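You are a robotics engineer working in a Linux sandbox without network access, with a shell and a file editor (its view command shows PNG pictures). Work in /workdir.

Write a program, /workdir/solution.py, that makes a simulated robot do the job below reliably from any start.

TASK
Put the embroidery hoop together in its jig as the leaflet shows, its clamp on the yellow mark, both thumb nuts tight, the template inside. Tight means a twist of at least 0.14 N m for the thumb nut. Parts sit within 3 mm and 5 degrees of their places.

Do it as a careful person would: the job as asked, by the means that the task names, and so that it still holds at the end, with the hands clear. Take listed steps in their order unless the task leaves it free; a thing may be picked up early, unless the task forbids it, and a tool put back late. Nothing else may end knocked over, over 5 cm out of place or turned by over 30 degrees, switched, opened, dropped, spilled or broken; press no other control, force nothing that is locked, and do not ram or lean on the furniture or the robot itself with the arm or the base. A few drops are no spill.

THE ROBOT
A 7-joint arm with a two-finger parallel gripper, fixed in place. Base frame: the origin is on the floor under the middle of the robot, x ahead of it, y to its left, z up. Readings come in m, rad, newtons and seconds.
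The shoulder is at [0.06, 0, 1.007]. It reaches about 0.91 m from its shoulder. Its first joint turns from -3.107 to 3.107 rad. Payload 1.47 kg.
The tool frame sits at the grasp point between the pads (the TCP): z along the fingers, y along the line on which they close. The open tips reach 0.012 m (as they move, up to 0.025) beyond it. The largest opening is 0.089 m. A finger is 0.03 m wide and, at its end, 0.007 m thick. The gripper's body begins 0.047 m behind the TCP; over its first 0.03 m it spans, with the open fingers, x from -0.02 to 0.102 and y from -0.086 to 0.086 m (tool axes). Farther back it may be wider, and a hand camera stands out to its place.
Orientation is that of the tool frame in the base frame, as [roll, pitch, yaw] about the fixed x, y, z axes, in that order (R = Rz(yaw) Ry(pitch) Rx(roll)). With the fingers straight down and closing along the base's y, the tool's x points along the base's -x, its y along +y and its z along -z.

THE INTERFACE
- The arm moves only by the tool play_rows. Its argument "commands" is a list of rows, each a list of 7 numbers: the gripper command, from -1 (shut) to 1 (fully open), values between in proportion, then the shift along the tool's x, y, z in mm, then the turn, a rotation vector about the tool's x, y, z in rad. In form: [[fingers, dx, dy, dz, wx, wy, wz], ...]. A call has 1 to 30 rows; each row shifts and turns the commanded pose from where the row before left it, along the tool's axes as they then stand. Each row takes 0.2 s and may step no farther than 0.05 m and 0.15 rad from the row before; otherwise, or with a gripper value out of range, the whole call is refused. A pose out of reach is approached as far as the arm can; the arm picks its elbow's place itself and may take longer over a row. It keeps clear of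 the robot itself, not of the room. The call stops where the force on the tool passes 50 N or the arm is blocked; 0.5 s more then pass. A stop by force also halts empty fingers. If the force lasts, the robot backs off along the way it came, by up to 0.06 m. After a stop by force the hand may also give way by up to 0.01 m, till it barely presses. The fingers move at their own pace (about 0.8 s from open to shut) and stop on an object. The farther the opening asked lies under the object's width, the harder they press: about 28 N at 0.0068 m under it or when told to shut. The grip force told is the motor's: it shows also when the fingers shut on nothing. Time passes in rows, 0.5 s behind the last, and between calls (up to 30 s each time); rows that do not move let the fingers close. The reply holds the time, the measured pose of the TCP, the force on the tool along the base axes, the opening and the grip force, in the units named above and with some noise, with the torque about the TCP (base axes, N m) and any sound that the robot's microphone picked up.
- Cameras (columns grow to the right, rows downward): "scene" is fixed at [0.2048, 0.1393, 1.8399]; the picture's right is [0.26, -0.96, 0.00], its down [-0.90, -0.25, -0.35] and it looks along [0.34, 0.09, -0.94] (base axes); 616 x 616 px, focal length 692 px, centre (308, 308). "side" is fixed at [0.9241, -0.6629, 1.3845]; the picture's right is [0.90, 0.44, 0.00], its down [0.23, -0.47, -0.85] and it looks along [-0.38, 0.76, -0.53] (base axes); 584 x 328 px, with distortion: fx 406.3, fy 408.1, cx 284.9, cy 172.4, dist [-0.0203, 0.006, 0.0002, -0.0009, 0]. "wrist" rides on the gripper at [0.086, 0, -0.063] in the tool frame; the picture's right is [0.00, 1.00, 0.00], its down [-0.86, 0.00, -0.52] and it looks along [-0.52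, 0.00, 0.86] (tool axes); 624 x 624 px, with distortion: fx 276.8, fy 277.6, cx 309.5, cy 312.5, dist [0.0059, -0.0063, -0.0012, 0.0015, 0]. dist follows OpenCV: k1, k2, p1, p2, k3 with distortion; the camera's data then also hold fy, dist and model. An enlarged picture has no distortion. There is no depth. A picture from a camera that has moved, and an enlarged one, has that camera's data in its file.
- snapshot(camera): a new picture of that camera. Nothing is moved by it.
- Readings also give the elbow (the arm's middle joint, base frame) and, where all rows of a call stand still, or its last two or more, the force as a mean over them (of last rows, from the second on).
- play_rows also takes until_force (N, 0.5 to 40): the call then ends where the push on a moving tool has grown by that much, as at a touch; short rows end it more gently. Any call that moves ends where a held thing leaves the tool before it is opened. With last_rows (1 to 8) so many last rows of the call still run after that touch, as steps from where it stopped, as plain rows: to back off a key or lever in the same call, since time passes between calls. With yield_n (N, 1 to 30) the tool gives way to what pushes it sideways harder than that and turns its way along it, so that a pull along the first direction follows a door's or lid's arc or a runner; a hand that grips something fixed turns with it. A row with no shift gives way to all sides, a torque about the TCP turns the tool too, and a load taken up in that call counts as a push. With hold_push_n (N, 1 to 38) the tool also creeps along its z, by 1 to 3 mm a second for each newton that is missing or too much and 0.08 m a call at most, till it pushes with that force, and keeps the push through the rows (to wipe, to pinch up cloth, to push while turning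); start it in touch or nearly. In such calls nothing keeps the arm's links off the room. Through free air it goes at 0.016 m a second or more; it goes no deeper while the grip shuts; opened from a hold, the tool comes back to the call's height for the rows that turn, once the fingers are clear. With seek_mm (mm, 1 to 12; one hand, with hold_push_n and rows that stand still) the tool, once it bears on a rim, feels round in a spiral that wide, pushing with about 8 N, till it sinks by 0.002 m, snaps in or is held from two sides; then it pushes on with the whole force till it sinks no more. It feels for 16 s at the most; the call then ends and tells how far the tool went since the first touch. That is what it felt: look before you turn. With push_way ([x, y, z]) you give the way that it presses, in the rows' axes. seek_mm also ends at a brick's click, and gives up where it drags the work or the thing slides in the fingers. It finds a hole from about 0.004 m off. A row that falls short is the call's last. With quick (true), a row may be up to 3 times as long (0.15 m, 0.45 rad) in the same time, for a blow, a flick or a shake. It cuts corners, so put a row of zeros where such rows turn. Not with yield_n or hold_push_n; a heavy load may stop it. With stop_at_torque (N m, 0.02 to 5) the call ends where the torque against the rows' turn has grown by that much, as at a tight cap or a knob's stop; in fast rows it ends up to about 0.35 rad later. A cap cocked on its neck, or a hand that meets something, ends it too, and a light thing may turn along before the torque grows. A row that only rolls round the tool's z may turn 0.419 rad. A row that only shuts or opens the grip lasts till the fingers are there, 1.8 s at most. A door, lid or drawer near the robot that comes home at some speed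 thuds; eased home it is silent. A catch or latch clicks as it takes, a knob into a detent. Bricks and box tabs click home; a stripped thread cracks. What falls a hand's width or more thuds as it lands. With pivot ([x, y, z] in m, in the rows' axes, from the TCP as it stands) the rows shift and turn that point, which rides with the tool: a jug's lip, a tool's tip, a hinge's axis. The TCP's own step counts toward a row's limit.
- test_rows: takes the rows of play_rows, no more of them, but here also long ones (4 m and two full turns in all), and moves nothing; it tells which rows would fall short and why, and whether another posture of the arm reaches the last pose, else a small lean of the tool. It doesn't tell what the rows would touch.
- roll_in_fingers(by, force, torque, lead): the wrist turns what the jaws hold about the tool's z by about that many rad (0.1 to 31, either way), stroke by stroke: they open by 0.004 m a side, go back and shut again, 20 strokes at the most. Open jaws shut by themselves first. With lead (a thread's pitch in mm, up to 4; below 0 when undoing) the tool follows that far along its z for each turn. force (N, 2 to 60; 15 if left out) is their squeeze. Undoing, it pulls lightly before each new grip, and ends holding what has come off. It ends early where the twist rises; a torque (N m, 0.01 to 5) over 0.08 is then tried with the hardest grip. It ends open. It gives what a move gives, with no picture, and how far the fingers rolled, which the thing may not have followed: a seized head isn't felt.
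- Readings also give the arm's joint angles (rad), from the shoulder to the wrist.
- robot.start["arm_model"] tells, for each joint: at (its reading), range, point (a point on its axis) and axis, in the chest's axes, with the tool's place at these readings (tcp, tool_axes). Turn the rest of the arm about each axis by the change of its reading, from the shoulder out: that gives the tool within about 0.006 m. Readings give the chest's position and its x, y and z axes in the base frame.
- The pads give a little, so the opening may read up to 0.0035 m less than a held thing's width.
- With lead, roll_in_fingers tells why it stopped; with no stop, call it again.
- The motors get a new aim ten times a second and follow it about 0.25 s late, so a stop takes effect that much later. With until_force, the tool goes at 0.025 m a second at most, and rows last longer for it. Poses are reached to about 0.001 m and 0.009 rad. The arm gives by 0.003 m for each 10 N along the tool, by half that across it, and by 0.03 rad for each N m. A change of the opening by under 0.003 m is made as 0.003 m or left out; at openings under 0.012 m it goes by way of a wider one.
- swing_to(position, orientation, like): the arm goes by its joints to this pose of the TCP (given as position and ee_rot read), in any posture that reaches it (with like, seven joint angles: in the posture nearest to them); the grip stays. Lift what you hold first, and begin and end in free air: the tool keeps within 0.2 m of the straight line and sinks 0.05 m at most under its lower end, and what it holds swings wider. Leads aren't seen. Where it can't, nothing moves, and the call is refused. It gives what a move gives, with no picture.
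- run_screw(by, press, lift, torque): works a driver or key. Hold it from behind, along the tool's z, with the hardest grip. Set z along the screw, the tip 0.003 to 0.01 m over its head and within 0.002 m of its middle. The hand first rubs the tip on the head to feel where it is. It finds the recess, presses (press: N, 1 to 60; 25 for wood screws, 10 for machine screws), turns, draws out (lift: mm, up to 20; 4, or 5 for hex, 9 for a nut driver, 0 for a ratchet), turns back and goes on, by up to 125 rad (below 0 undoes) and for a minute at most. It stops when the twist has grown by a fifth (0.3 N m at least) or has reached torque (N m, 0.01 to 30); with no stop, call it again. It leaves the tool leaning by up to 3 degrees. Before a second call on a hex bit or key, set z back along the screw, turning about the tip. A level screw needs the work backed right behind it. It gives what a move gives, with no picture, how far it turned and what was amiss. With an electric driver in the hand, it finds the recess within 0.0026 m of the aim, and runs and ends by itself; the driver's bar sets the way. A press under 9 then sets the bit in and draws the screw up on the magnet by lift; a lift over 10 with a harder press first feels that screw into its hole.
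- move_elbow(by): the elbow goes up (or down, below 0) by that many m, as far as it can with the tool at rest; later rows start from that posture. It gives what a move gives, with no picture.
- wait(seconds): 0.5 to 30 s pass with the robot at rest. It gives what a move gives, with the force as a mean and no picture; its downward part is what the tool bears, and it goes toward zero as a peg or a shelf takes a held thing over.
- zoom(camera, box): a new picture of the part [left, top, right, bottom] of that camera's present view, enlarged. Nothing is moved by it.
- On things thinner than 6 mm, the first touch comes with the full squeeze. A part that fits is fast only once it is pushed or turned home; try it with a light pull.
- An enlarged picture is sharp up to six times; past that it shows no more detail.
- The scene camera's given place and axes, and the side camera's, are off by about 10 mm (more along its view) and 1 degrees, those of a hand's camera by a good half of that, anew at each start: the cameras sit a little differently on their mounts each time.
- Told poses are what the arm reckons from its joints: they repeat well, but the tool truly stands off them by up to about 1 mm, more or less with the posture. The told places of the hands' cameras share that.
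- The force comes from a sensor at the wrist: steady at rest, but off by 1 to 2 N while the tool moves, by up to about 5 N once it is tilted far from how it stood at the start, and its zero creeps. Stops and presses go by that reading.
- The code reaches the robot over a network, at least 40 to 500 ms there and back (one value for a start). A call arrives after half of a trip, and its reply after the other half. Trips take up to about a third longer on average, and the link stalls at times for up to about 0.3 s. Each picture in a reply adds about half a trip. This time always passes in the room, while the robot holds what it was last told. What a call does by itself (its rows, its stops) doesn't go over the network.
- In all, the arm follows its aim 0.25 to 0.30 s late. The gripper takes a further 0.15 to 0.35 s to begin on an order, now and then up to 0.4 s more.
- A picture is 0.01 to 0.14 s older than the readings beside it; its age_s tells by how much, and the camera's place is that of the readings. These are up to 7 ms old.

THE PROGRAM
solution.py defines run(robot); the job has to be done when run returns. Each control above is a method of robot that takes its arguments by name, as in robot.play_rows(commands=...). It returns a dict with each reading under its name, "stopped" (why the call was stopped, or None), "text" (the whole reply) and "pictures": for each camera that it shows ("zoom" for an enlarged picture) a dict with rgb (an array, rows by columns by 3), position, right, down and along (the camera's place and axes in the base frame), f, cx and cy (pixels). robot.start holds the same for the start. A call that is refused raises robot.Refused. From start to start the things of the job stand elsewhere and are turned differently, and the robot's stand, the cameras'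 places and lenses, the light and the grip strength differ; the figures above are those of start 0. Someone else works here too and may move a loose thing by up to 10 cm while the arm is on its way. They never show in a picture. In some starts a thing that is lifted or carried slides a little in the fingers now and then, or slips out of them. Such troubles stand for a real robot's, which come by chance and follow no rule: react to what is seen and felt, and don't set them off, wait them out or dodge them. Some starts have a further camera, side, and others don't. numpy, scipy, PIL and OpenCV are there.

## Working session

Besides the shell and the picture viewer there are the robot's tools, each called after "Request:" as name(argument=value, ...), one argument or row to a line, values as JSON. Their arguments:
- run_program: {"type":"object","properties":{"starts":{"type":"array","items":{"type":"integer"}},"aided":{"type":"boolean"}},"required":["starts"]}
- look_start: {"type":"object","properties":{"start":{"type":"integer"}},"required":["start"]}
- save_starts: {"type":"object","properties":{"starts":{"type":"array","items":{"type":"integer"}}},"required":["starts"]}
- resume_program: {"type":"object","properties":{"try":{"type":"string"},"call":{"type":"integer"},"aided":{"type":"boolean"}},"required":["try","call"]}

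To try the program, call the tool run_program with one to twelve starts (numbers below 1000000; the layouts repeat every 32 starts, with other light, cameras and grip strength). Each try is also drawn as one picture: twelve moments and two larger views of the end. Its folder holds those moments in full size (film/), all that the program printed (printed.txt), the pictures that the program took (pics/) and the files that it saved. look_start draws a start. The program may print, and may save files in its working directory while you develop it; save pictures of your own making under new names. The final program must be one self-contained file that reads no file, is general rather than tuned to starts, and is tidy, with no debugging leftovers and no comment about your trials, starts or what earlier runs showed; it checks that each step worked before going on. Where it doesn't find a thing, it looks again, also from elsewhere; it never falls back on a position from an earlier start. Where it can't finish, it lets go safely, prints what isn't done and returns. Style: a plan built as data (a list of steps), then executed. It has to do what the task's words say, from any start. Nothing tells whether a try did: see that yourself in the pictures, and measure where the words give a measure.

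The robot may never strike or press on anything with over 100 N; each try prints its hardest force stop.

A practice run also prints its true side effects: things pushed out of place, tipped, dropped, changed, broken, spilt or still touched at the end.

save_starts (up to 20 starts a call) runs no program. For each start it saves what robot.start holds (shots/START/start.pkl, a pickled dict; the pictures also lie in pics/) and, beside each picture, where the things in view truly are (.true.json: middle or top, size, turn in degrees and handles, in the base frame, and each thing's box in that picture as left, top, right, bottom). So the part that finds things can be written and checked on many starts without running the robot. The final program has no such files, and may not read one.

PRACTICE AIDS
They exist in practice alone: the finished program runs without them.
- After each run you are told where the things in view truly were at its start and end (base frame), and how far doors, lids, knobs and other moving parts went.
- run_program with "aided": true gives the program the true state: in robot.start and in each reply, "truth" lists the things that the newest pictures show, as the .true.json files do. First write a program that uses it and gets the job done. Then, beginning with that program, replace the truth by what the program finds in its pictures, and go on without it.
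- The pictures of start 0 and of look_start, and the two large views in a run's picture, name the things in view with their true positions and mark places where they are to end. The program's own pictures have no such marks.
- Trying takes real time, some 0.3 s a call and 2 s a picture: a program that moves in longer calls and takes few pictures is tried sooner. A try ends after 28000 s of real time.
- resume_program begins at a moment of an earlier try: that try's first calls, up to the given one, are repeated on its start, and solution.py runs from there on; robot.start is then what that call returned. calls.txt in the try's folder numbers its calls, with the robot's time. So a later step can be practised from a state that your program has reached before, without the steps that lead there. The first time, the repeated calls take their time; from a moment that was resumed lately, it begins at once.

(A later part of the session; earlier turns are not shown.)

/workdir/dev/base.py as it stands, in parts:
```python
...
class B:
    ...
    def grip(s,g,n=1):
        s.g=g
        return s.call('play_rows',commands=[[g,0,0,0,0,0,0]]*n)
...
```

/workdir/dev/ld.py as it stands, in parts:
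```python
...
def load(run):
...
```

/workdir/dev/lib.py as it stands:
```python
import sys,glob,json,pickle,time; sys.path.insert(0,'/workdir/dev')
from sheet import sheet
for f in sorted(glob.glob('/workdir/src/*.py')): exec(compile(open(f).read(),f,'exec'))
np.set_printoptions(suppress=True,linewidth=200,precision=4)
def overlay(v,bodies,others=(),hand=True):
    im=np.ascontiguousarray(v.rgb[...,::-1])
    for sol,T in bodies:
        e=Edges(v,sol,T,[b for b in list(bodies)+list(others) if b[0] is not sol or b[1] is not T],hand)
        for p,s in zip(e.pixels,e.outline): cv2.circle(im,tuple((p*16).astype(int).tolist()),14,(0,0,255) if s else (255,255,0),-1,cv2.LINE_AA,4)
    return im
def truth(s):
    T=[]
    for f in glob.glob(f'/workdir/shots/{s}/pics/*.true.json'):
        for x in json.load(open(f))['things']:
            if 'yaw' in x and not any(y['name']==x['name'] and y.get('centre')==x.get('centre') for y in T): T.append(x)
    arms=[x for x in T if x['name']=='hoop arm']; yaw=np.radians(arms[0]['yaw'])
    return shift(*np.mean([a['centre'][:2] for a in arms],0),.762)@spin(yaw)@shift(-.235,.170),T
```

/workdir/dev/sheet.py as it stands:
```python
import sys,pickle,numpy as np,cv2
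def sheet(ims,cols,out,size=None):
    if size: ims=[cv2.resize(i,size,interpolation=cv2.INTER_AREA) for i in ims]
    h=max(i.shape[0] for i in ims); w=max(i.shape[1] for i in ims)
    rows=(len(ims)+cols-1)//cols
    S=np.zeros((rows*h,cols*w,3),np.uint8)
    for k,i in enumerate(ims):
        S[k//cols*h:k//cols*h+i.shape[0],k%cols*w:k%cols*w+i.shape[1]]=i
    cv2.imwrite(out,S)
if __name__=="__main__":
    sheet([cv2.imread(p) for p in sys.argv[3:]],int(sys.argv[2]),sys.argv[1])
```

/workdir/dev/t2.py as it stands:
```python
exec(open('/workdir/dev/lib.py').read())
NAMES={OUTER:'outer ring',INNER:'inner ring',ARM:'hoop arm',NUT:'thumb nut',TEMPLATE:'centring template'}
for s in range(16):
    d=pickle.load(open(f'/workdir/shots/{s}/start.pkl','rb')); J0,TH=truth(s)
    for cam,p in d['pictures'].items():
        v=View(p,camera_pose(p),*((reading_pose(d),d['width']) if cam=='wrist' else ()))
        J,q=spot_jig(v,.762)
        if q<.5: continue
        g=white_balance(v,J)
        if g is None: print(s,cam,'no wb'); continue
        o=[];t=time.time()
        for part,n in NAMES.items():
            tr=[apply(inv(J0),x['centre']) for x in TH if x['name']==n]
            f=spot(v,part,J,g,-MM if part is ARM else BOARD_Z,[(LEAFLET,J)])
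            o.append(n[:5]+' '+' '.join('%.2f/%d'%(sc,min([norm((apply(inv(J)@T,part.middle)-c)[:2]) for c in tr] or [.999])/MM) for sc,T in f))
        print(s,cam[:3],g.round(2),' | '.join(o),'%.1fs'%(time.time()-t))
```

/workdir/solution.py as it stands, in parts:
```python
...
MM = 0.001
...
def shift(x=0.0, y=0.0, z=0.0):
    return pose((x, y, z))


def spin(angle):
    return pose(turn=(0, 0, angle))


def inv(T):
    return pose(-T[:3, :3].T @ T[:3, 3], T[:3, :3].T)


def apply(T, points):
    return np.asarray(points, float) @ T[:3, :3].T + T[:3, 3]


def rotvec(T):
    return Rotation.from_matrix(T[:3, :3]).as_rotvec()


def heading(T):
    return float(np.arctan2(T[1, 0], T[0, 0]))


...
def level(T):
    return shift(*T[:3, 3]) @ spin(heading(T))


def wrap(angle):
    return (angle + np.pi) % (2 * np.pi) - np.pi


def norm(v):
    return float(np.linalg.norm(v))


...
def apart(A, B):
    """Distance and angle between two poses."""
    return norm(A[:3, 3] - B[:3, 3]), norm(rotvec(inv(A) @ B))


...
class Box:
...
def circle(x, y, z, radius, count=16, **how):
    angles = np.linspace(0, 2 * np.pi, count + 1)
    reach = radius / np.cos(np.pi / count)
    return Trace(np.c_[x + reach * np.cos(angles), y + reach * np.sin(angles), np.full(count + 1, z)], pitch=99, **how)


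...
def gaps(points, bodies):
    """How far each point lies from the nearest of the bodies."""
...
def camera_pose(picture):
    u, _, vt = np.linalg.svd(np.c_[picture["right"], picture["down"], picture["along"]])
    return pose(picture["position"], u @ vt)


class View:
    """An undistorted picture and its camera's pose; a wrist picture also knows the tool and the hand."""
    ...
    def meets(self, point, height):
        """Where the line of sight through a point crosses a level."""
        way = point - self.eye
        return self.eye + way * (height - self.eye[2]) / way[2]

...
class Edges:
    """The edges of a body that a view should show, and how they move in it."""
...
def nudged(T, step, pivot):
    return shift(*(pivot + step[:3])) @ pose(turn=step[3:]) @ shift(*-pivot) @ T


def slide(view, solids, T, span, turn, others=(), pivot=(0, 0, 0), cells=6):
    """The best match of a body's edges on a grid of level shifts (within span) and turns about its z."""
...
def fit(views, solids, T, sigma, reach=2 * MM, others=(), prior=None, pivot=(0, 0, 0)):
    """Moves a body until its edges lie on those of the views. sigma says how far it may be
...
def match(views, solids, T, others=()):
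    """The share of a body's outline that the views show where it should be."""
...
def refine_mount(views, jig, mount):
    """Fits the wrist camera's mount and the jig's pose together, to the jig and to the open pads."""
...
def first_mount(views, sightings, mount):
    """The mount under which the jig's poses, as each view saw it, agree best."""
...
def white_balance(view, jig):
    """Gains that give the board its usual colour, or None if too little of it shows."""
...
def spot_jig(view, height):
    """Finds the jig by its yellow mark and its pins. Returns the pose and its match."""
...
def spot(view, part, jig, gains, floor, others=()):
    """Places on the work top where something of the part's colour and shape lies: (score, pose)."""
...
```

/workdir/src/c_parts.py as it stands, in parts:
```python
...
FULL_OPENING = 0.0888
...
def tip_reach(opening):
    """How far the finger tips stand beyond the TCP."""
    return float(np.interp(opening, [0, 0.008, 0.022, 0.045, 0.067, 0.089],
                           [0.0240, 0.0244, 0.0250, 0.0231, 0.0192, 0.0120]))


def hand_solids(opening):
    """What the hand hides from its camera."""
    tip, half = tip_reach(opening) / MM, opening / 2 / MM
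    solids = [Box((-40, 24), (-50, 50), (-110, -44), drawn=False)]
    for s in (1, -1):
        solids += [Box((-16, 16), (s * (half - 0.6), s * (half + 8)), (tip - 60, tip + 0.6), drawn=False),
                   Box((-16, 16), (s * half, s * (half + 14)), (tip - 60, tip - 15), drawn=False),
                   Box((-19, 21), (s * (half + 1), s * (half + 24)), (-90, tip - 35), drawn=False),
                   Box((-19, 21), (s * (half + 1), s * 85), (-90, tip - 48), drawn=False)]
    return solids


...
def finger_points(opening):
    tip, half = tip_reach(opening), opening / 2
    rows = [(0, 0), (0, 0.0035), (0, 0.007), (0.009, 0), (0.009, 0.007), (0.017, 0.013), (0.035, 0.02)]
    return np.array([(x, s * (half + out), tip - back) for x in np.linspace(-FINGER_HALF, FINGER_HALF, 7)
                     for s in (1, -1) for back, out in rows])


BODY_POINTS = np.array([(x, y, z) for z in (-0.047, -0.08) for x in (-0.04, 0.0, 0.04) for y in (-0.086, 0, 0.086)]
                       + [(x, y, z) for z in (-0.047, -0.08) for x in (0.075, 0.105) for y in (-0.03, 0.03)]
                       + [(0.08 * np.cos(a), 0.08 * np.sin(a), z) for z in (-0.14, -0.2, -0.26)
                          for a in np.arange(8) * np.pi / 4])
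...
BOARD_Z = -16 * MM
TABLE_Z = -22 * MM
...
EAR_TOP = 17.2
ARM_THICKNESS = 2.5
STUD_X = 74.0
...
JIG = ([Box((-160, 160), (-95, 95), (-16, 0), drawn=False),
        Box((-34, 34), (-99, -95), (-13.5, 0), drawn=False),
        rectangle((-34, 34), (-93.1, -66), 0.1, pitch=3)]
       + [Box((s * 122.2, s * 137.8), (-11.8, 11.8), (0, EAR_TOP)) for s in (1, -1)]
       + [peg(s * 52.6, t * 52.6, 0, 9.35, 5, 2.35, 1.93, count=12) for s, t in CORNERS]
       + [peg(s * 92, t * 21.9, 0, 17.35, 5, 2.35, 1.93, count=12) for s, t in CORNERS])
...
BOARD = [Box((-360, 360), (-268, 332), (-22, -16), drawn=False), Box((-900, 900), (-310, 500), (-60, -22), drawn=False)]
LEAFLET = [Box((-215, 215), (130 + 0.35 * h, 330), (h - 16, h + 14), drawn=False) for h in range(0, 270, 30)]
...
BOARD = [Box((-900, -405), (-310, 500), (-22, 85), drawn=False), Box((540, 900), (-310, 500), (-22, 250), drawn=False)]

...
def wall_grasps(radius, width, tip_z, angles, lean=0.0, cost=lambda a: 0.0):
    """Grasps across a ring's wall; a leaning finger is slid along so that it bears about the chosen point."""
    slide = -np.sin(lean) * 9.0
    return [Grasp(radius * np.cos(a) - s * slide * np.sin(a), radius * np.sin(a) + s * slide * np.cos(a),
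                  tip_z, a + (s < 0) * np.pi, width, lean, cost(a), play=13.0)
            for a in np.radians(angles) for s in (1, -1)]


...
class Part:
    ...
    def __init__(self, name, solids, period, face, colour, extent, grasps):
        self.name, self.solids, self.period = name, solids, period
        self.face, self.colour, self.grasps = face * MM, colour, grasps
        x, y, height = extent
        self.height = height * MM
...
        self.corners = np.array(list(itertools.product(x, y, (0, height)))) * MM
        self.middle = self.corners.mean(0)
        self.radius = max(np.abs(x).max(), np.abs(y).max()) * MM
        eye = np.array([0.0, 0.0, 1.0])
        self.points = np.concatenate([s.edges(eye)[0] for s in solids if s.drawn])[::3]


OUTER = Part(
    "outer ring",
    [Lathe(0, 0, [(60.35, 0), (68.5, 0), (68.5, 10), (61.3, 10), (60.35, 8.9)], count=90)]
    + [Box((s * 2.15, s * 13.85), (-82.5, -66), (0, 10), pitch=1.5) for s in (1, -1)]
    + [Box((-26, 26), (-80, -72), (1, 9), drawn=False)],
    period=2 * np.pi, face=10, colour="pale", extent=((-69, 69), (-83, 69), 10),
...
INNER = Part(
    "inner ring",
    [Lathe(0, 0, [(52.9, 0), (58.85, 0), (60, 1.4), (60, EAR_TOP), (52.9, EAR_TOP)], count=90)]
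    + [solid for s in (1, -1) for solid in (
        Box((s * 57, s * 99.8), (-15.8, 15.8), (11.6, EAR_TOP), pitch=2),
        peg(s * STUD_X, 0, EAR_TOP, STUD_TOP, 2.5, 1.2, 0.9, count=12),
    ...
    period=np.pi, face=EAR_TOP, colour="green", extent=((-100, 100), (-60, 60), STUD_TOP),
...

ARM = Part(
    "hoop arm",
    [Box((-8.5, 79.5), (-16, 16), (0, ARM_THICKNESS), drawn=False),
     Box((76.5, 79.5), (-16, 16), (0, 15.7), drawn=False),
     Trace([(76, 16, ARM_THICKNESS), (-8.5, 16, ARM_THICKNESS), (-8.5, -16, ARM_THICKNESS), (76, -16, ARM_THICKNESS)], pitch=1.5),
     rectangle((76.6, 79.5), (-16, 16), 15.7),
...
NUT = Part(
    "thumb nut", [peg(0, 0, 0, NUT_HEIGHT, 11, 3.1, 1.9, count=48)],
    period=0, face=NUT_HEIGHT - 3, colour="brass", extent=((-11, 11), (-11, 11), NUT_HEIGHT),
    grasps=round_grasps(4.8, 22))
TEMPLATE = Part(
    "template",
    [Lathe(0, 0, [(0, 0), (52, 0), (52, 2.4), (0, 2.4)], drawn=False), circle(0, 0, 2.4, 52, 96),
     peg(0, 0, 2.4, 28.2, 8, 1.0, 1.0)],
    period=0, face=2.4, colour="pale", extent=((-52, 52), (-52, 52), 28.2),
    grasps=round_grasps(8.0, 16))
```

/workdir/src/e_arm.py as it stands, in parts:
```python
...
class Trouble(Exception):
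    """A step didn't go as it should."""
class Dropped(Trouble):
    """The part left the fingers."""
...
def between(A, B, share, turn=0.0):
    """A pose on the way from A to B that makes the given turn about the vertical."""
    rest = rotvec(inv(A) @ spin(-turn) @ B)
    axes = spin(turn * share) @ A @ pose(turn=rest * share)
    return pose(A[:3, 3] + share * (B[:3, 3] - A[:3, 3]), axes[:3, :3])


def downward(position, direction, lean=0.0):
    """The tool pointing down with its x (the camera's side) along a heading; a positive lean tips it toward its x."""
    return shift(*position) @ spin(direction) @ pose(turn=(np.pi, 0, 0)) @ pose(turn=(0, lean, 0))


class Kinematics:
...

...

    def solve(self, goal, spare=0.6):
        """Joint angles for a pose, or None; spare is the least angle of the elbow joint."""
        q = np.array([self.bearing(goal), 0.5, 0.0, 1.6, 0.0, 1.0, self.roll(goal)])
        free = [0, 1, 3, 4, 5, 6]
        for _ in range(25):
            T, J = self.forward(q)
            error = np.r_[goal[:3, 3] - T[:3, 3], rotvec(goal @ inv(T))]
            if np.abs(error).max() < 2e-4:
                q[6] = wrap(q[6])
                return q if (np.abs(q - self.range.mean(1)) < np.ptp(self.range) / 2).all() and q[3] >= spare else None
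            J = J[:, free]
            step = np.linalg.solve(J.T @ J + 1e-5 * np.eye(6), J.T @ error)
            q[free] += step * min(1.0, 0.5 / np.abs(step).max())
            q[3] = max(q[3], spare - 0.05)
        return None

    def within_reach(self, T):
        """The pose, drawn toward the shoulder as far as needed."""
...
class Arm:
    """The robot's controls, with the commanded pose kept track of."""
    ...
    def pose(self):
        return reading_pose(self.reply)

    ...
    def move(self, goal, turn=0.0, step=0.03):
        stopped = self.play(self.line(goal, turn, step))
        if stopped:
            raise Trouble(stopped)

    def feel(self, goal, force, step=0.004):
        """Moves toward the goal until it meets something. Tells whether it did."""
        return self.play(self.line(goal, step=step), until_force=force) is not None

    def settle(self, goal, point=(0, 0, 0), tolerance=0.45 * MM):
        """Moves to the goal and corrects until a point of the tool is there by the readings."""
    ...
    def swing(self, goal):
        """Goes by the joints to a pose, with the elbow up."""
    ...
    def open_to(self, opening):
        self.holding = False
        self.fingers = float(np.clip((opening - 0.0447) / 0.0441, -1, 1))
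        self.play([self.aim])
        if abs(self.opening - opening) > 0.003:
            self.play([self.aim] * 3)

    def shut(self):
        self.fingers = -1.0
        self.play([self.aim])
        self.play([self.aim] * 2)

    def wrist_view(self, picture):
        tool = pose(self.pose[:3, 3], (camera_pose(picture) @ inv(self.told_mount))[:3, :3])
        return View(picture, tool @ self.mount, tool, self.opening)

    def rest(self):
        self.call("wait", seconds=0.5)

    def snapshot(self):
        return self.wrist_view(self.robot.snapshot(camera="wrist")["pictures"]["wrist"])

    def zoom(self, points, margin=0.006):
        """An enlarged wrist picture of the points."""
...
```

```bash
cd /workdir
cat > src/f_job.py <<'EOF'


# ---------------------------------------------------------------- the job

JIG_HEIGHT = 0.762
CARRY_HEIGHT = 0.045
LOOK_BACK = 0.06
MOST_ROLL = 2.6


class Thing:
    def __init__(self, part, T):
        self.part, self.pose = part, T

    @property
    def body(self):
        return self.part.solids, self.pose

    @property
    def middle(self):
        return apply(self.pose, self.part.middle)


class Workplace:
    """What is known of the jig and the parts, and the ways to look at them and to move among them."""

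    def __init__(self, robot):
        self.arm = Arm(robot)
        self.kinematics = self.arm.kinematics
        self.jig = None
        self.gains = np.ones(3, np.float32)
        self.loose, self.placed = [], []
        self.held = self.grip = None

    def bodies(self, without=None):
        things = [t.body for t in self.loose + self.placed if t is not without]
        return [(JIG, self.jig)] + things

    def hand_points(self, opening):
        return np.r_[finger_points(opening), BODY_POINTS]

    def moving_points(self):
        points = self.hand_points(self.arm.opening)
        return points if self.held is None else np.r_[points, apply(self.grip, self.held.part.corners)]

    def room(self, poses, points):
        """The least distance from the tall things round the board."""
        swept = np.concatenate([apply(T, points) for T in poses])
        return gaps(swept, [(LEAFLET + BESIDE_BOARD, self.jig)]).min()

    def raised(self, T):
        lowest = apply(T, self.moving_points())[:, 2].min()
        return self.kinematics.within_reach(shift(z=max(0.0, self.jig[2, 3] + CARRY_HEIGHT - lowest)) @ T)

    def in_front(self, T):
        x, y, z = apply(inv(self.jig), T[:3, 3])
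        return self.kinematics.within_reach(pose(apply(self.jig, (np.clip(x, -0.2, 0.3), min(y, -0.05), z)), T[:3, :3]))

    def travel(self, goal):
        """Goes up, across and down to the goal, by way of the board's front where the straight way is narrow."""
        start, end = self.raised(self.arm.aim), self.raised(goal)
        ways = [[start, *first, *second, end]
                for first in ([], [self.in_front(start)]) for second in ([], [self.in_front(end)])]
        points = self.moving_points()

        def clearance(way):
            poses = [between(A, B, share, self.kinematics.turn(A, B))
                     for A, B in zip(way, way[1:]) for share in np.linspace(0, 1, 12)]
            return min(self.room(poses, points), 0.03)

        for T in max(ways, key=clearance) + [goal]:
            if max(apart(self.arm.aim, T)) > 1e-4:
                self.arm.move(T, self.kinematics.turn(self.arm.aim, T), 0.045 if self.held is None else 0.03)

    def look_at(self, point, direction, distance, lean=0.0):
        """A wrist picture of a point (jig frame) from so far along the tool."""
        self.travel(self.kinematics.within_reach(self.jig @ downward(point, direction, lean) @ shift(z=-distance)))
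        self.arm.rest()
        return self.arm.snapshot()

    def outward(self, point):
        """The heading, in the jig's frame, from the shoulder to a point of that frame."""
        return self.kinematics.bearing(self.jig @ shift(*point)) - heading(self.jig)

    def find_jig(self):
        arm, start = self.arm, self.arm.robot.start["pictures"]
        views = [View(p, camera_pose(p)) for name, p in start.items() if name != "wrist"] + [arm.wrist_view(start["wrist"])]
        for bearing in (0.0, 0.7, -0.7, None):
            jig, quality = max((spot_jig(view, JIG_HEIGHT) for view in views), key=lambda found: found[1])
            if quality > 0.5:
                self.jig = level(jig)
                arm.swing(self.lookout(self.kinematics.bearing(jig)))
                return
            if bearing is not None:
                arm.swing(self.lookout(bearing))
                scene = arm.robot.snapshot(camera="scene")["pictures"]["scene"]
                views = [View(scene, camera_pose(scene)), arm.snapshot()]
        raise Trouble("the jig isn't in sight")

    def lookout(self, bearing):
        x, y, _ = self.kinematics.shoulder + apply(spin(bearing), (0.42, 0, 0))
        return downward((x, y, JIG_HEIGHT + 0.33), bearing)

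    def calibrate(self):
        """Measures the jig's pose and the wrist camera's true mount from views all round the jig."""
        views, sightings = [], []
        for direction, distance, lean in ((0, 0.17, 0), (0.3, 0.11, 0.35), (1.57, 0.12, 0), (1.57, 0.15, 0.3),
                                          (2.85, 0.11, 0.35), (3.14, 0.17, 0)):
            view = self.look_at((0, -0.02, 0), direction, distance, lean)
            jig, quality = spot_jig(view, self.jig[2, 3])
            print("calibration view", round(quality, 2))  # DEV
            if quality > 0.45:
                views.append(view)
                sightings.append(jig)
        if len(views) < 4:
            raise Trouble("the jig doesn't show clearly")
        jig, mount = first_mount(views, sightings, self.arm.mount)
        for view in views:
            view.camera = view.tool @ mount
        jig, self.arm.mount = refine_mount(views, jig, mount)
        self.jig = level(jig)
        print("jig", self.jig[:3, 3].round(4), np.degrees(heading(jig)).round(2), "mount", (self.arm.mount[:3, 3] / MM).round(1), [round(match([v], JIG, self.jig), 2) for v in views])  # DEV
        if match(views, JIG, self.jig) < 0.5:
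            raise Trouble("the views of the jig don't agree")

    def sightings(self, view, part):
        """Where a view shows something like the part, apart from what is already in the jig."""
        gains = white_balance(view, self.jig)
        self.gains = self.gains if gains is None else gains
        masks = [(LEAFLET + MARK, self.jig)] + [t.body for t in self.placed]
        return spot(view, part, self.jig, self.gains, self.jig_level(part), masks)

    def jig_level(self, part):
        return REST_Z if part is ARM else BOARD_Z

    def survey(self, wanted, turn=0.0):
        """Finds the loose parts from above the middle and both ends of the board."""
        found = []
        for point, lean in (((0.27, -0.05, 0), 0.3), ((0, -0.15, 0), 0.1), ((-0.25, -0.06, 0), 0.2)):
            view = self.look_at(point, self.outward(point) + turn, 0.27, lean)
            found += [(score, Thing(part, T)) for part in set(wanted) for score, T in self.sightings(view, part)]
        self.loose, missing = [], list(wanted)
        for score, thing in sorted(found, key=lambda f: -f[0]):
            points = apply(thing.pose, thing.part.points)
            taken = any(norm(t.middle - thing.middle) < 0.02 or np.median(gaps(points, [t.body])) < 0.006
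                        for t in self.loose)
            if thing.part in missing and score > 0.45 and not taken:
                missing.remove(thing.part)
                self.loose.append(thing)
                print("survey", thing.part.name, round(score, 2), show(inv(self.jig) @ thing.pose))  # DEV

    def measure(self, thing, views):
        """Fits a lying part's pose to the views: flat on one of the levels, or else leaning. Returns the match."""
        part, others = thing.part, self.bodies(thing)
        first = inv(self.jig) @ thing.pose
        best = (thing.pose, 0.0)
        for floor in sorted((BOARD_Z, REST_Z, TABLE_Z), key=lambda z: abs(z - first[2, 3])):
            middle = views[0].meets(thing.middle, self.jig[2, 3] + floor + part.middle[2])
            T = shift(*middle) @ spin(heading(thing.pose)) @ shift(*-part.middle)
            T = slide(views[0], part.solids, T, 0.012, 0.15 if part.period else 0.0, others, part.middle)
            sigma = (0.01, 0.1 * MM, 0.001, 0.2 if part.period else 1e-4)
            found = fit(views, part.solids, T, sigma, 3 * MM, others, pivot=part.middle)
            best = max(best, found, key=lambda f: f[1])
            if best[1] > part.good:
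                break
        else:
            for lean in ((0, 0, 0), (0.3, 0, 0), (-0.3, 0, 0), (0, 0.3, 0), (0, -0.3, 0)):
                T = nudged(best[0], np.r_[0, 0, 0, self.jig[:3, :3] @ lean * min(1, 0.02 / part.radius)], apply(best[0], part.middle))
                found = fit(views, part.solids, T, (0.01, 0.005, 0.2, 0.2 if part.period else 1e-4), 3 * MM, others, pivot=part.middle)
                if found[1] > best[1] + 0.05:
                    best = found
        print("measure", part.name, round(best[1], 2), show(inv(self.jig) @ best[0]))  # DEV
        draw("measure", views, [(part.solids, best[0])], others)  # DEV
        if best[1] > 0.6 * part.good:
            thing.pose = best[0]
        return best[1]

    def pictures_of(self, points):
        self.arm.rest()
        return [self.arm.snapshot(), self.arm.zoom(points)]

    def inspect(self, thing):
        """Measures a loose part from where the hand is; looks round for it if it has been moved."""
        part = thing.part
        views = self.pictures_of(apply(thing.pose, part.corners))
        if self.measure(thing, views) > 0.6 * part.good:
            return
        for _, T in self.sightings(views[0], part)[:3]:
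            moved = Thing(part, T)
            known = any(t is not thing and t.part is part and norm(t.middle - moved.middle) < 0.015 for t in self.loose)
            if not known and self.measure(moved, views[:1]) > 0.5 * part.good:
                thing.pose = moved.pose
                return
        self.loose.remove(thing)
        raise Trouble(f"the {part.name} isn't where it was seen")

    def strain(self, T, opening, near):
        """How awkward a pose of the hand is: by its roll and by how near it comes to other things."""
        points = self.hand_points(opening)
        roll = abs(self.kinematics.roll(T))
        if roll > MOST_ROLL or self.kinematics.solve(T) is None:
            return np.inf
        gap = gaps(apply(T, points), near).min()
        room = self.room([T, T @ shift(z=-LOOK_BACK)], points)
        if gap < 0.3 * MM or room < 8 * MM:
            return np.inf
        return 0.1 * roll ** 2 + 3 * max(0.0, roll - 2.2) + 0.6 * max(0.0, 3 - gap / MM) + 0.1 * max(0.0, 25 - room / MM)

    def choose(self, thing, seats):
        """The best grasp of a part, with the part's pose (of those that look alike) and the seat that go with it."""
        part = thing.part
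        near = self.bodies(thing) + [(BOARD, self.jig)]
        in_jig = [(JIG, self.jig)] + [t.body for t in self.placed]
        alike = [thing.pose @ spin(a) for a in np.arange(0, 6.2, part.period or 7)]
        best = (np.inf, None)
        for grasp in sorted(part.grasps, key=lambda g: g.cost):
            if grasp.cost > best[0]:
                break
            taking, T = min(((self.strain(T @ grasp.pose, grasp.opening, near), T) for T in alike), key=lambda f: f[0])
            if grasp.cost + taking < best[0]:
                putting, seat = min(((self.strain(S @ grasp.pose, grasp.width + 0.006, in_jig), S) for S in seats),
                                    key=lambda f: f[0])
                if grasp.cost + taking + putting < best[0]:
                    best = (grasp.cost + taking + putting, (grasp, T, seat))
        if best[1] is None:
            raise Trouble(f"there is no way to take the {part.name}")
        print("choose", part.name, round(best[0], 2), "lean", best[1][0].lean, "at", (best[1][0].pose[:3, 3] / MM).round(1), "rolls", round(self.kinematics.roll(best[1][1] @ best[1][0].pose), 2), round(self.kinematics.roll(best[1][2] @ best[1][0].pose), 2))  # DEV
        return best[1]

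    def pick(self, thing, seats):
        """Takes a loose part and lifts it. Returns the seat that suits the grasp."""
        arm, part = self.arm, thing.part
        for _ in range(4):
            grasp, thing.pose, seat = self.choose(thing, seats)
            expected = thing.pose
            self.travel(self.kinematics.within_reach(expected @ grasp.pose @ shift(z=-LOOK_BACK)))
            arm.open_to(grasp.opening)
            self.inspect(thing)
            distance, angle = apart(expected, thing.pose)
            if distance < 0.008 and angle < 0.1:
                break
        else:
            raise Trouble(f"the {part.name} doesn't stay in one place")
        goal = thing.pose @ grasp.pose
        arm.move(goal @ shift(z=-0.028), step=0.015)
        if arm.feel(goal, 5, step=0.003):
            raise Trouble(f"the fingers met something at the {part.name}")
        arm.settle(goal, (0, 0, tip_reach(grasp.width)))
        self.grip = inv(arm.pose) @ thing.pose
        arm.shut()
        print("shut", part.name, arm.opening, arm.reply["grasp_force"], arm.reply["contact_force"])  # DEV
        if not -0.005 < arm.opening - grasp.width < 0.003:
            raise Trouble(f"the fingers missed the {part.name}")
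        self.loose.remove(thing)
        self.held, arm.holding = thing, True
        arm.move(shift(z=0.012) @ arm.aim, step=0.006)
        arm.move(self.raised(arm.aim), step=0.015)
        self.measure_grip(self.pictures_of(apply(arm.pose @ self.grip, part.corners)))
        return seat

    def measure_grip(self, views):
        """Measures how the held part sits in the fingers."""
        part, tool = self.held.part, views[0].tool
        before = tool @ self.grip
        pivot = apply(inv(self.grip), (0, 0, tip_reach(self.arm.opening) - 0.005))
        sigma = (2 * MM, 1 * MM, 0.04, 0.04 if part.period else 1e-4)
        T, quality = fit(views, part.solids, before, sigma, 2.5 * MM, pivot=pivot)
        print("grip", part.name, round(quality, 2), "change", show(inv(before) @ T), "w", self.arm.opening)  # DEV
        draw("grip", views, [(part.solids, T)])  # DEV
        if quality < 0.4 * part.good:
            raise Dropped(f"the {part.name} doesn't show in the fingers")
        self.grip = inv(tool) @ T
        self.held.pose = T
EOF
cat > src/g_plan.py <<'EOF'


class Step:
    """One part to put in. seat: its place in the jig's frame; on: the part that it fits into (None: the jig);
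    entry: how far above the seat it first meets that; free: how far above the seat it is let go (both mm)."""

    def __init__(self, words, part, seat, on, entry, free=0.0, finish=None):
        self.words, self.part, self.seat, self.on, self.finish = words, part, seat, on, finish
        self.entry, self.free = entry * MM, free * MM


class Assembly(Workplace):

    def seats(self, step):
        turns = np.arange(0, 6.2, step.part.period or np.pi / 6)
        return [self.jig @ step.seat @ spin(turn) for turn in turns]

    def true_seat(self, step, views):
        """The step's seat, by where the views show the thing that the part fits into."""
        base = next((t for t in self.placed if t.part is step.on), None)
        others = [b for b in self.bodies(base) if base is not None or b[0] is not JIG] + [self.held.body]
        solids, T = (JIG, self.jig) if base is None else base.body
        found, quality = fit(views, solids, T, (1 * MM, 0.05 * MM, 0.0005, 0.005), 2 * MM, others)
        print("base", round(quality, 2), show(inv(T) @ found))  # DEV
        draw("base", views, [(solids, found), self.held.body], [b for b in others if b[0] is not self.held.part.solids])  # DEV
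        if quality < 0.35:
            raise Trouble("the jig isn't as it was left")
        return pose(found[:3, 3], self.jig[:3, :3]) @ step.seat if step.on is OUTER else found @ step.seat

    def put_in(self, step, planned):
        """Carries the held part over its seat and lowers it."""
        arm, part = self.arm, step.part
        turn = inv(self.jig @ step.seat @ shift(z=step.free)) @ planned
        hover = shift(z=step.entry - step.free + 0.016)
        self.travel(hover @ planned @ inv(self.grip))
        for dx, dy in ((0, 0), (0, 0), (0.7, 0), (-0.7, 0), (0, 0.7), (0, -0.7)):
            views = self.pictures_of(np.r_[apply(arm.pose @ self.grip, part.corners), apply(planned, part.corners)])
            self.measure_grip(views)
            planned = self.true_seat(step, views) @ shift(z=step.free) @ turn
            goal = planned @ shift(dx * MM, dy * MM) @ inv(self.grip)
            arm.settle(shift(z=step.entry - step.free + 0.003) @ goal, self.grip[:3, 3])
            print("above", show(inv(planned) @ arm.pose @ self.grip))  # DEV
            arm.feel(shift(z=-1.5 * MM if not step.free else 0) @ goal, 4, step=1.2 * MM)
            height = (inv(planned) @ arm.pose @ self.grip)[2, 3]
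            print("lowered", show(inv(planned) @ arm.pose @ self.grip), arm.reply["stopped"], arm.reply["contact_force"], arm.reply["moment"])  # DEV
            if height < 1.5 * MM:
                self.held.pose = arm.pose @ self.grip
                return
            arm.move(hover @ goal, step=0.008)
        raise Trouble(f"the {part.name} doesn't go in")

    def let_go(self):
        thing, self.held = self.held, None
        self.arm.open_to(self.arm.opening + 0.009)
        self.arm.move(self.arm.aim @ shift(z=-0.02), step=0.008)
        self.arm.move(self.raised(self.arm.aim))
        return thing

    def check(self, step, thing):
        """Measures a part in the jig. Returns its pose relative to its seat."""
        seat, part = self.jig @ step.seat, step.part
        self.arm.open_to(FULL_OPENING)
        point = apply(step.seat, part.middle * [1, 1, 0])
        views = [self.look_at(point, direction, 0.07) for direction in (0.4, 2.7)]
        thing.pose, quality = fit(views, part.solids, seat, (3 * MM, 3 * MM, 0.05, 0.05 if part.period else 1e-4), 4 * MM, self.bodies(thing))
        print("check", part.name, round(quality, 2), show(inv(seat) @ thing.pose))  # DEV
        draw("check", views, [thing.body], self.bodies(thing))  # DEV
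        return inv(seat) @ thing.pose

    def do(self, step, wanted):
        if not any(t.part is step.part for t in self.loose):
            self.survey(wanted)
        thing = next(t for t in self.loose if t.part is step.part)
        seat = self.pick(thing, [shift(z=step.free) @ S for S in self.seats(step)])
        self.put_in(step, seat)
        if step.finish:
            step.finish(self, step)
        else:
            self.let_go()
        self.placed.append(thing)
        self.check(step, thing)


def plan():
    on_ear = [spin(turn) @ shift(STUD_X * MM, 0, EAR_TOP * MM) for turn in (0, np.pi)]
    on_arm = [seat @ shift(z=ARM_THICKNESS * MM) for seat in on_ear]
    return [
        Step("the outer ring in the jig, its clamp on the yellow mark", OUTER, shift(), None, entry=10),
        Step("the inner ring in the outer ring", INNER, shift(), OUTER, entry=10, free=6),
        Step("the right arm on its ear", ARM, on_ear[0], INNER, entry=12),
        Step("the left arm on its ear", ARM, on_ear[1], INNER, entry=12),
    ]


def run(robot):
    job, steps = Assembly(robot), plan()
    job.find_jig()
    job.calibrate()
    for k, step in enumerate(steps):
        print("==", step.words)
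        job.do(step, [s.part for s in steps[k:]] + [NUT, NUT, TEMPLATE])
EOF
python - <<'EOF'
import re
p='/workdir/src/c_parts.py'; s=open(p).read()
s=s.replace("Box((-40, 38), (-50, 50), (-110, -44), drawn=False)","Box((-40, 24), (-50, 50), (-110, -44), drawn=False)")
s=s.replace("TABLE_Z = -22 * MM\n","TABLE_Z = -22 * MM\nREST_Z = -1 * MM\n")
s=s.replace("BOARD = [Box","MARK = [Box((-42, 42), (-108, -60), (-16, 1), drawn=False)]\nBOARD = [Box")
s=s.replace("        self.height = height * MM\n","        self.height = height * MM\n        self.good = 0.7\n")
s=s.replace("grasps=wall_grasps(55.5, 8.5, 5.0, range(-140, -39, 10), cost=lambda a: 0.5 * np.cos(a) ** 2))",
"grasps=[grasp for lean in (0, 0.15, 0.3, 0.45, 0.6, 0.75, -0.15, -0.3)\n            for grasp in wall_grasps(55.5, 8.5, 5.0, range(-140, -39, 10), lean, lambda a: 0.5 * np.cos(a) ** 2)])")
open(p,'w').write(s)
p='/workdir/src/e_arm.py'; s=open(p).read()
s=s.replace('''    def solve(self, goal''','''    def turn(self, A, B):
        """The turn about the vertical from A to B that keeps the last joint off its limit."""
        return wrap(self.bearing(B) - self.bearing(A)) - (self.roll(B) - self.roll(A))

    def solve(self, goal''')
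open(p,'w').write(s)
EOF
cat > dev/hooks.py <<'EOF'


# ================= development hooks =================
import pickle, traceback, time, os
np.set_printoptions(suppress=True, linewidth=200, precision=4)
_N = [0]
DRAW = True
def show(T):
    return "[%.2f %.2f %.2f | %.2f %.2f %.2f]" % (*(T[:3, 3] / MM), *np.degrees(rotvec(T)))
def draw(tag, views, bodies, others=()):
    if not DRAW: return
    ims = []
    for v in views:
        im = np.ascontiguousarray(v.rgb[..., ::-1])
        for sol, T in bodies:
            e = Edges(v, sol, T, [b for b in list(bodies) + list(others) if b[0] is not sol or b[1] is not T])
            for p, s in zip(e.pixels, e.outline):
                cv2.circle(im, tuple((p * 16).astype(int).tolist()), 14, (0, 0, 255) if s else (255, 255, 0), -1, cv2.LINE_AA, 4)
        ims.append(cv2.resize(im, (624, 624)))
    _N[0] += 1
    cv2.imwrite("ov_%03d_%s.jpg" % (_N[0], tag), np.hstack(ims), [cv2.IMWRITE_JPEG_QUALITY, 88])
    print("   (ov %d)" % _N[0])
class _Logged:
    def __init__(self, robot):
        self._r, self.start, self.Refused, self.log = robot, robot.start, robot.Refused, []
        self.log.append(("start", {}, self._pack(robot.start)))
    def _pack(self, r):
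        r = dict(r)
        r["pictures"] = {k: dict(p, rgb=cv2.imencode(".png", np.ascontiguousarray(p["rgb"]))[1]) for k, p in r.get("pictures", {}).items()}
        return r
    def __getattr__(self, name):
        def call(**k):
            r = getattr(self._r, name)(**k)
            self.log.append((name, k, self._pack(r)))
            if r.get("stopped") or name == "roll_in_fingers" or "sound" in r.get("text", "") or "heard" in r.get("text", ""):
                print("   <%d %s> %s" % (len(self.log) - 1, name, " / ".join(l for l in r["text"].split("\n") if not l.startswith(("position", "ee_rot", "joint", "elbow", "chest")))[:600]))
            return r
        return call
_run = run
def run(robot):
    robot = _Logged(robot)
    t = time.process_time()
    try:
        _run(robot)
    except Exception:
        traceback.print_exc(file=__import__("sys").stdout)
    finally:
        print("calls", len(robot.log), "cpu %.0f" % (time.process_time() - t))
        pickle.dump(robot.log, open("log.pkl", "wb"))
EOF
cat > dev/build.py <<'EOF'
import sys,glob
mode=sys.argv[1] if len(sys.argv)>1 else 'dev'
s=''.join(open(f).read() for f in sorted(glob.glob('/workdir/src/*.py')))
if mode=='final':
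    s=''.join(l for l in s.splitlines(True) if not l.rstrip().endswith('# DEV'))
else:
    for f in sys.argv[2:]: s+='\n\n'+open(f).read()
    s+=open('/workdir/dev/hooks.py').read()
open('/workdir/solution.py','w').write(s)
compile(s,'solution.py','exec'); print(mode,len(s.splitlines()),'lines')
EOF
python dev/build.py dev
cat > dev/t3.py <<'EOF'
exec(open('/workdir/solution.py').read())
import sys; sys.path.insert(0,'/workdir/dev')
exec(open('/workdir/dev/lib.py').read().split('def truth')[1].join(['import glob,json\ndef truth','']))
NAMES={OUTER:'outer ring',INNER:'inner ring',ARM:'hoop arm',NUT:'thumb nut',TEMPLATE:'centring template'}
for s in range(16):
    d=pickle.load(open(f'/workdir/shots/{s}/start.pkl','rb')); J,TH=truth(s)
    class R: start=d
    job=Assembly(R); job.jig=J
    for part,n in NAMES.items():
        for x in TH:
            if x['name']==n and not any(norm(t.middle[:2]-x['centre'][:2])<.01 for t in job.loose):
                job.loose.append(Thing(part,shift(*x['centre'][:2],.761 if part is ARM else .746)@spin(np.radians(x['yaw']))@shift(*-part.middle*[1,1,0])))
    print('--',s)
    for st in plan():
        th=next(t for t in job.loose if t.part is st.part); t0=time.time()
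        try: job.choose(th,[shift(z=st.free)@S for S in job.seats(st)])
        except Trouble as e: print(e)
        job.loose.remove(th); th.pose=J@st.seat; job.placed.append(th)
EOF
python dev/t3.py
```

```text
dev 1325 lines
-- 0Traceback (most recent call last):
  File "/workdir/dev/t3.py", line 16, in <module>
    try: job.choose(th,[shift(z=st.free)@S for S in job.seats(st)])
         ~~~~~~~~~~^^^^^^^^^^^^^^^^^^^^^^^^^^^^^^^^^^^^^^^^^^^^^^^^
  File "<string>", line 1121, in choose
  File "<string>", line 1121, in <genexpr>
  File "<string>", line 1106, in strain
  File "<string>", line 951, in room
NameError: name 'BESIDE_BOARD' is not defined. Did you mean: 'BESIDE_MARK'?
```

```bash
cd /workdir; python - <<'EOF'
p='/workdir/src/c_parts.py'; s=open(p).read()
s=s.replace("BESIDE_MARK = [Box((-42, 42), (-108, -60), (-16, 1), drawn=False)]\nBOARD = [Box","BESIDE_BOARD = [Box")
open(p,'w').write(s)
EOF
grep -n "BOARD\|MARK" src/c_parts.py; python dev/build.py dev; time python dev/t3.py
```

```text
52:BOARD_Z = -16 * MM
68:MARK = [Box((-42, 42), (-108, -60), (-16, 1), drawn=False)]
69:BOARD = [Box((-360, 360), (-268, 332), (-22, -16), drawn=False), Box((-900, 900), (-310, 500), (-60, -22), drawn=False)]
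71:BESIDE_BOARD = [Box((-900, -405), (-310, 500), (-22, 85), drawn=False), Box((540, 900), (-310, 500), (-22, 250), drawn=False)]
dev 1324 lines
-- 0
choose outer ring 2.41 lean 0.0 at [-62.6  11.   26. ] rolls -1.2 -0.09
choose inner ring 3.54 lean 0.45 at [  5.3 -57.1  33.3] rolls 0.37 0.81
choose hoop arm 1.15 lean 0 at [42.   0.  19.2] rolls 0.67 1.04
choose hoop arm 1.36 lean 0 at [42.   0.  19.2] rolls -2.4 1.39
-- 1
choose outer ring 3.88 lean 0.0 at [-59.8 -21.8  26. ] rolls -0.29 2.51
choose inner ring 1.72 lean 0 at [  0.  -55.5  29.4] rolls 1.51 1.17
choose hoop arm 1.15 lean 0 at [42.   0.  19.2] rolls 0.67 1.04
choose hoop arm 1.36 lean 0 at [42.   0.  19.2] rolls -2.4 1.39
-- 2
choose outer ring 2.37 lean 0.0 at [-62.6  11.   26. ] rolls -0.98 -0.09
choose inner ring 3.58 lean 0.45 at [ 32.6 -47.2  33.3] rolls -0.58 0.93
choose hoop arm 1.15 lean 0 at [42.   0.  19.2] rolls 0.67 1.04
choose hoop arm 1.36 lean 0 at [42.   0.  19.2] rolls -2.4 1.39
-- 3
choose outer ring 3.8 lean 0.0 at [-59.8 -21.8  26. ] rolls -0.12 2.49
choose inner ring 3.09 lean 0.3 at [ -9.7 -55.5  32.6] rolls -0.6 -1.65
choose hoop arm 1.13 lean 0 at [42.   0.  19.2] rolls 0.58 0.99
choose hoop arm 1.35 lean 0 at [42.   0.  19.2] rolls 0.67 -1.76
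-- 4
choose outer ring 2.61 lean 0.0 at [-62.6 -11.   26. ] rolls -1.8 -0.43
choose inner ring 3.53 lean 0.45 at [  5.3 -57.1  33.3] rolls 0.22 0.84
choose hoop arm 1.17 lean 0 at [42.   0.  19.2] rolls 0.73 1.07
choose hoop arm 1.17 lean 0 at [42.   0.  19.2] rolls -2.34 1.41
-- 5
choose outer ring 2.6 lean 0.0 at [-62.6 -11.   26. ] rolls -1.79 -0.33
there is no way to take the inner ring
choose hoop arm 1.59 lean -0.1 at [39.6  0.  19.8] rolls -2.29 -1.97
choose hoop arm 0.83 lean 0 at [42.   0.  19.2] rolls -2.23 1.49
-- 6
choose outer ring 2.74 lean 0.0 at [-62.6 -11.   26. ] rolls 2.14 -0.37
choose inner ring 1.88 lean 0 at [ 35.7 -42.5  29.4] rolls 1.73 0.46
choose hoop arm 1.15 lean 0 at [42.   0.  19.2] rolls 0.63 1.06
choose hoop arm 1.33 lean 0 at [42.   0.  19.2] rolls 0.73 -1.66
-- 7
there is no way to take the outer ring
choose inner ring 1.57 lean 0 at [ 19.  -52.2  29.4] rolls 0.69 1.05
choose hoop arm 1.11 lean 0 at [42.   0.  19.2] rolls -2.28 -1.89
choose hoop arm 0.76 lean 0 at [42.   0.  19.2] rolls -2.2 1.66
-- 8
choose outer ring 2.66 lean 0.0 at [-59.8 -21.8  26. ] rolls -1.79 -0.45
choose inner ring 1.63 lean 0 at [ 27.8 -48.1  29.4] rolls 0.94 0.8
choose hoop arm 1.16 lean 0 at [42.   0.  19.2] rolls -2.29 -1.94
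choose hoop arm 0.8 lean 0 at [42.   0.  19.2] rolls -2.22 1.57
-- 9
choose outer ring 2.53 lean 0.0 at [-62.6 -11.   26. ] rolls 1.55 -0.43
choose inner ring 3.04 lean 0.3 at [ -9.7 -55.5  32.6] rolls -0.23 -1.58
choose hoop arm 1.17 lean 0 at [42.   0.  19.2] rolls 0.73 1.07
choose hoop arm 1.17 lean 0 at [42.   0.  19.2] rolls -2.34 1.41
-- 10
choose outer ring 1.22 lean 0.0 at [63.6  0.  26. ] rolls 1.23 -0.34
choose inner ring 3.03 lean 0.3 at [  0.1 -56.4  32.6] rolls -0.32 -1.67
choose hoop arm 1.59 lean -0.1 at [39.6  0.  19.8] rolls -2.29 -1.97
choose hoop arm 0.83 lean 0 at [42.   0.  19.2] rolls -2.23 1.49
-- 11
choose outer ring 2.34 lean 0.0 at [63.6  0.  26. ] rolls 0.87 -0.39
choose inner ring 1.53 lean 0 at [  0.  -55.5  29.4] rolls 0.41 1.25
choose hoop arm 1.17 lean 0 at [42.   0.  19.2] rolls 0.71 1.1
choose hoop arm 1.23 lean 0 at [42.   0.  19.2] rolls -2.35 1.49
-- 12
choose outer ring 4.15 lean 0.0 at [-59.8 -21.8  26. ] rolls 2.58 -0.56
choose inner ring 1.77 lean 0 at [  0.  -55.5  29.4] rolls -0.71 -1.92
choose hoop arm 1.15 lean 0 at [42.   0.  19.2] rolls 0.63 1.06
choose hoop arm 1.33 lean 0 at [42.   0.  19.2] rolls 0.73 -1.66
-- 13
choose outer ring 2.55 lean 0.0 at [-62.6 -11.   26. ] rolls 1.62 -0.43
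there is no way to take the inner ring
choose hoop arm 1.17 lean 0 at [42.   0.  19.2] rolls 0.73 1.07
choose hoop arm 1.17 lean 0 at [42.   0.  19.2] rolls -2.34 1.41
-- 14
choose outer ring 2.41 lean 0.0 at [ 62.6 -11.   26. ] rolls -1.16 -0.14
choose inner ring 2.4 lean 0.15 at [-39.5 -39.3  31.3] rolls 0.53 -1.13
choose hoop arm 1.2 lean 0 at [42.   0.  19.2] rolls 0.79 1.18
choose hoop arm 0.99 lean 0 at [42.   0.  19.2] rolls -2.27 1.57
-- 15
choose outer ring 2.31 lean 0.0 at [63.6  0.  26. ] rolls 0.52 -0.53
choose inner ring 3.54 lean 0.45 at [-14.5 -55.5  33.3] rolls 0.39 1.11
choose hoop arm 1.13 lean 0 at [42.   0.  19.2] rolls 0.62 0.97
choose hoop arm 1.38 lean 0 at [42.   0.  19.2] rolls 0.69 -1.83
real	0m18.044s
user	0m18.103s
sys	0m0.104s
```

```bash
cd /workdir; cat > dev/t4.py <<'EOF'
src=open('/workdir/dev/t3.py').read()
exec(src.split('for s in range(16)')[0])
def setup(s):
    d=pickle.load(open(f'/workdir/shots/{s}/start.pkl','rb')); J,TH=truth(s)
    class R: start=d
    job=Assembly(R); job.jig=J
    for part,n in NAMES.items():
        for x in TH:
            if x['name']==n and not any(norm(t.middle[:2]-x['centre'][:2])<.01 for t in job.loose):
                job.loose.append(Thing(part,shift(*x['centre'][:2],.761 if part is ARM else .746)@spin(np.radians(x['yaw']))@shift(*-part.middle*[1,1,0])))
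    return job
if __name__=='__main__':
  for s,part in ((7,OUTER),(5,INNER),(13,INNER)):
    job=setup(s); k=job.kinematics
    print(s,[t.part.name for t in job.loose])
    th=next(t for t in job.loose if t.part is part)
    print(show(inv(job.jig)@th.pose), apply(inv(job.jig),k.shoulder), norm((th.middle-k.shoulder)[:2]))
    near=job.bodies(th)+[(BOARD,job.jig)]
    for g in part.grasps:
      for a in np.arange(0,6.2,part.period):
        T=th.pose@spin(a)@g.pose; P=job.hand_points(g.opening)
        if part is INNER and (k.solve(T) is None): continue
        print(g.lean,(g.pose[:2,3]/MM).round(),'roll %.2f'%k.roll(T),k.solve(T) is not None,'gap %.1f room %.1f'%(gaps(apply(T,P),near).min()/MM,job.room([T,T@shift(z=-.06)],P)/MM),'place roll %.2f'%k.roll(job.jig@g.pose))
EOF
python dev/t4.py
```

```text
7 ['outer ring', 'inner ring', 'hoop arm', 'hoop arm', 'thumb nut', 'thumb nut', 'template']
[-265.60 -138.38 -16.00 | -0.00 -0.00 -171.00] [-0.0674 -0.5629  0.245 ] 0.4752313226208896
0.0 [ 60. -22.] roll -2.41 True gap 1.0 room -15.1 place roll 0.12
0.0 [ 60. -22.] roll 0.73 True gap 1.0 room -15.1 place roll -3.02
0.0 [ 63. -11.] roll -2.57 True gap 1.0 room -10.9 place roll -0.06
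0.0 [ 63. -11.] roll 0.57 True gap 1.0 room -10.9 place roll 3.08
0.0 [64.  0.] roll -2.74 True gap 1.0 room -14.6 place roll -0.23
0.0 [64.  0.] roll 0.40 True gap 1.0 room -14.6 place roll 2.91
0.0 [63. 11.] roll -2.90 True gap 1.0 room -15.1 place roll -0.40
0.0 [63. 11.] roll 0.24 True gap 1.0 room -15.1 place roll 2.74
0.0 [60. 22.] roll -3.07 True gap 1.0 room -10.8 place roll -0.56
0.0 [60. 22.] roll 0.07 True gap 1.0 room -10.8 place roll 2.58
0.0 [22. 60.] roll 2.29 True gap 1.0 room 71.6 place roll -1.36
0.0 [22. 60.] roll -0.85 True gap 1.0 room 18.5 place roll 1.78
0.0 [11. 63.] roll 2.09 True gap 1.0 room 87.3 place roll -1.52
0.0 [11. 63.] roll -1.05 True gap 1.0 room 32.8 place roll 1.62
0.0 [ 0. 64.] roll 1.89 True gap 1.0 room 95.7 place roll -1.68
0.0 [ 0. 64.] roll -1.25 True gap 1.0 room 41.0 place roll 1.46
0.0 [-11.  63.] roll 1.69 True gap 1.0 room 94.3 place roll -1.84
0.0 [-11.  63.] roll -1.45 True gap 1.0 room 51.1 place roll 1.31
0.0 [-22.  60.] roll 1.49 True gap 1.0 room 93.6 place roll -1.99
0.0 [-22.  60.] roll -1.65 True gap 1.0 room 63.9 place roll 1.15
0.0 [-60.  22.] roll 0.51 True gap 1.0 room 109.8 place roll -2.81
0.0 [-60.  22.] roll -2.63 True gap 1.0 room 109.8 place roll 0.34
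0.0 [-63.  11.] roll 0.33 True gap 1.0 room 116.3 place roll -2.98
0.0 [-63.  11.] roll -2.82 True gap 1.0 room 116.3 place roll 0.17
0.0 [-64.   0.] roll 0.15 True gap 1.0 room 111.0 place roll 3.13
0.0 [-64.   0.] roll -3.00 True gap 1.0 room 111.0 place roll -0.01
0.0 [-63. -11.] roll -0.03 True gap 1.0 room 105.2 place roll 2.96
0.0 [-63. -11.] roll 3.11 False gap 1.0 room 105.2 place roll -0.18
0.0 [-60. -22.] roll -0.20 True gap 1.0 room 100.4 place roll 2.78
0.0 [-60. -22.] roll 2.94 True gap 1.0 room 100.4 place roll -0.36
5 ['outer ring', 'inner ring', 'hoop arm', 'hoop arm', 'thumb nut', 'thumb nut', 'template']
[337.88 29.76 -16.00 | 0.00 0.00 -80.00] [-0.1677 -0.6625  0.245 ] 0.8572258559702921
0.6 [-55. -21.] roll 0.00 True gap 4.0 room 101.7 place roll 2.27
0.6 [-21. -55.] roll -0.04 True gap 4.0 room 61.4 place roll -1.11
0.6 [-11. -57.] roll -0.22 True gap 4.0 room 81.7 place roll -1.30
0.6 [ -1. -59.] roll -0.41 True gap 4.0 room 89.7 place roll -1.49
0.6 [  9. -58.] roll -0.59 True gap 4.0 room 97.5 place roll -1.68
0.6 [ 19. -56.] roll -0.77 True gap 4.0 room 108.7 place roll -1.87
0.75 [-57. -18.] roll 0.00 True gap 3.9 room 110.1 place roll 2.27
0.75 [-28. -53.] roll 0.14 True gap 3.9 room 50.1 place roll -0.92
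0.75 [-53. -28.] roll -0.18 True gap 4.4 room 92.3 place roll 2.09
0.75 [-18. -57.] roll -0.04 True gap 3.9 room 71.0 place roll -1.11
0.75 [-47. -37.] roll -0.35 True gap 8.5 room 77.9 place roll 1.90
0.75 [ -8. -59.] roll -0.22 True gap 3.9 room 89.6 place roll -1.31
0.75 [  2. -60.] roll -0.41 True gap 3.9 room 97.0 place roll -1.50
0.75 [ 13. -59.] roll -0.59 True gap 3.9 room 106.9 place roll -1.69
0.75 [ 23. -56.] roll -0.78 True gap 3.9 room 118.4 place roll -1.87
13 ['outer ring', 'inner ring', 'hoop arm', 'hoop arm', 'thumb nut', 'thumb nut', 'template']
[351.67 21.63 -16.00 | 0.00 0.00 159.00] [-0.2175 -0.6128  0.2449] 0.852348242530012
0.6 [  1. -59.] roll 0.83 True gap 4.0 room 97.0 place roll 0.85
0.6 [ 11. -57.] roll 0.64 True gap 4.0 room 107.4 place roll 0.66
0.6 [ 21. -55.] roll 0.46 True gap 4.0 room 119.1 place roll 0.47
0.6 [ 30. -50.] roll 0.28 True gap 4.0 room 110.8 place roll 0.28
0.75 [ -2. -60.] roll 0.83 True gap 3.9 room 88.7 place roll 0.85
0.75 [  8. -59.] roll 0.65 True gap 3.9 room 104.1 place roll 0.66
0.75 [ 18. -57.] roll 0.46 True gap 3.9 room 117.3 place roll 0.47
0.75 [ 28. -53.] roll 0.28 True gap 3.9 room 127.6 place roll 0.28
```

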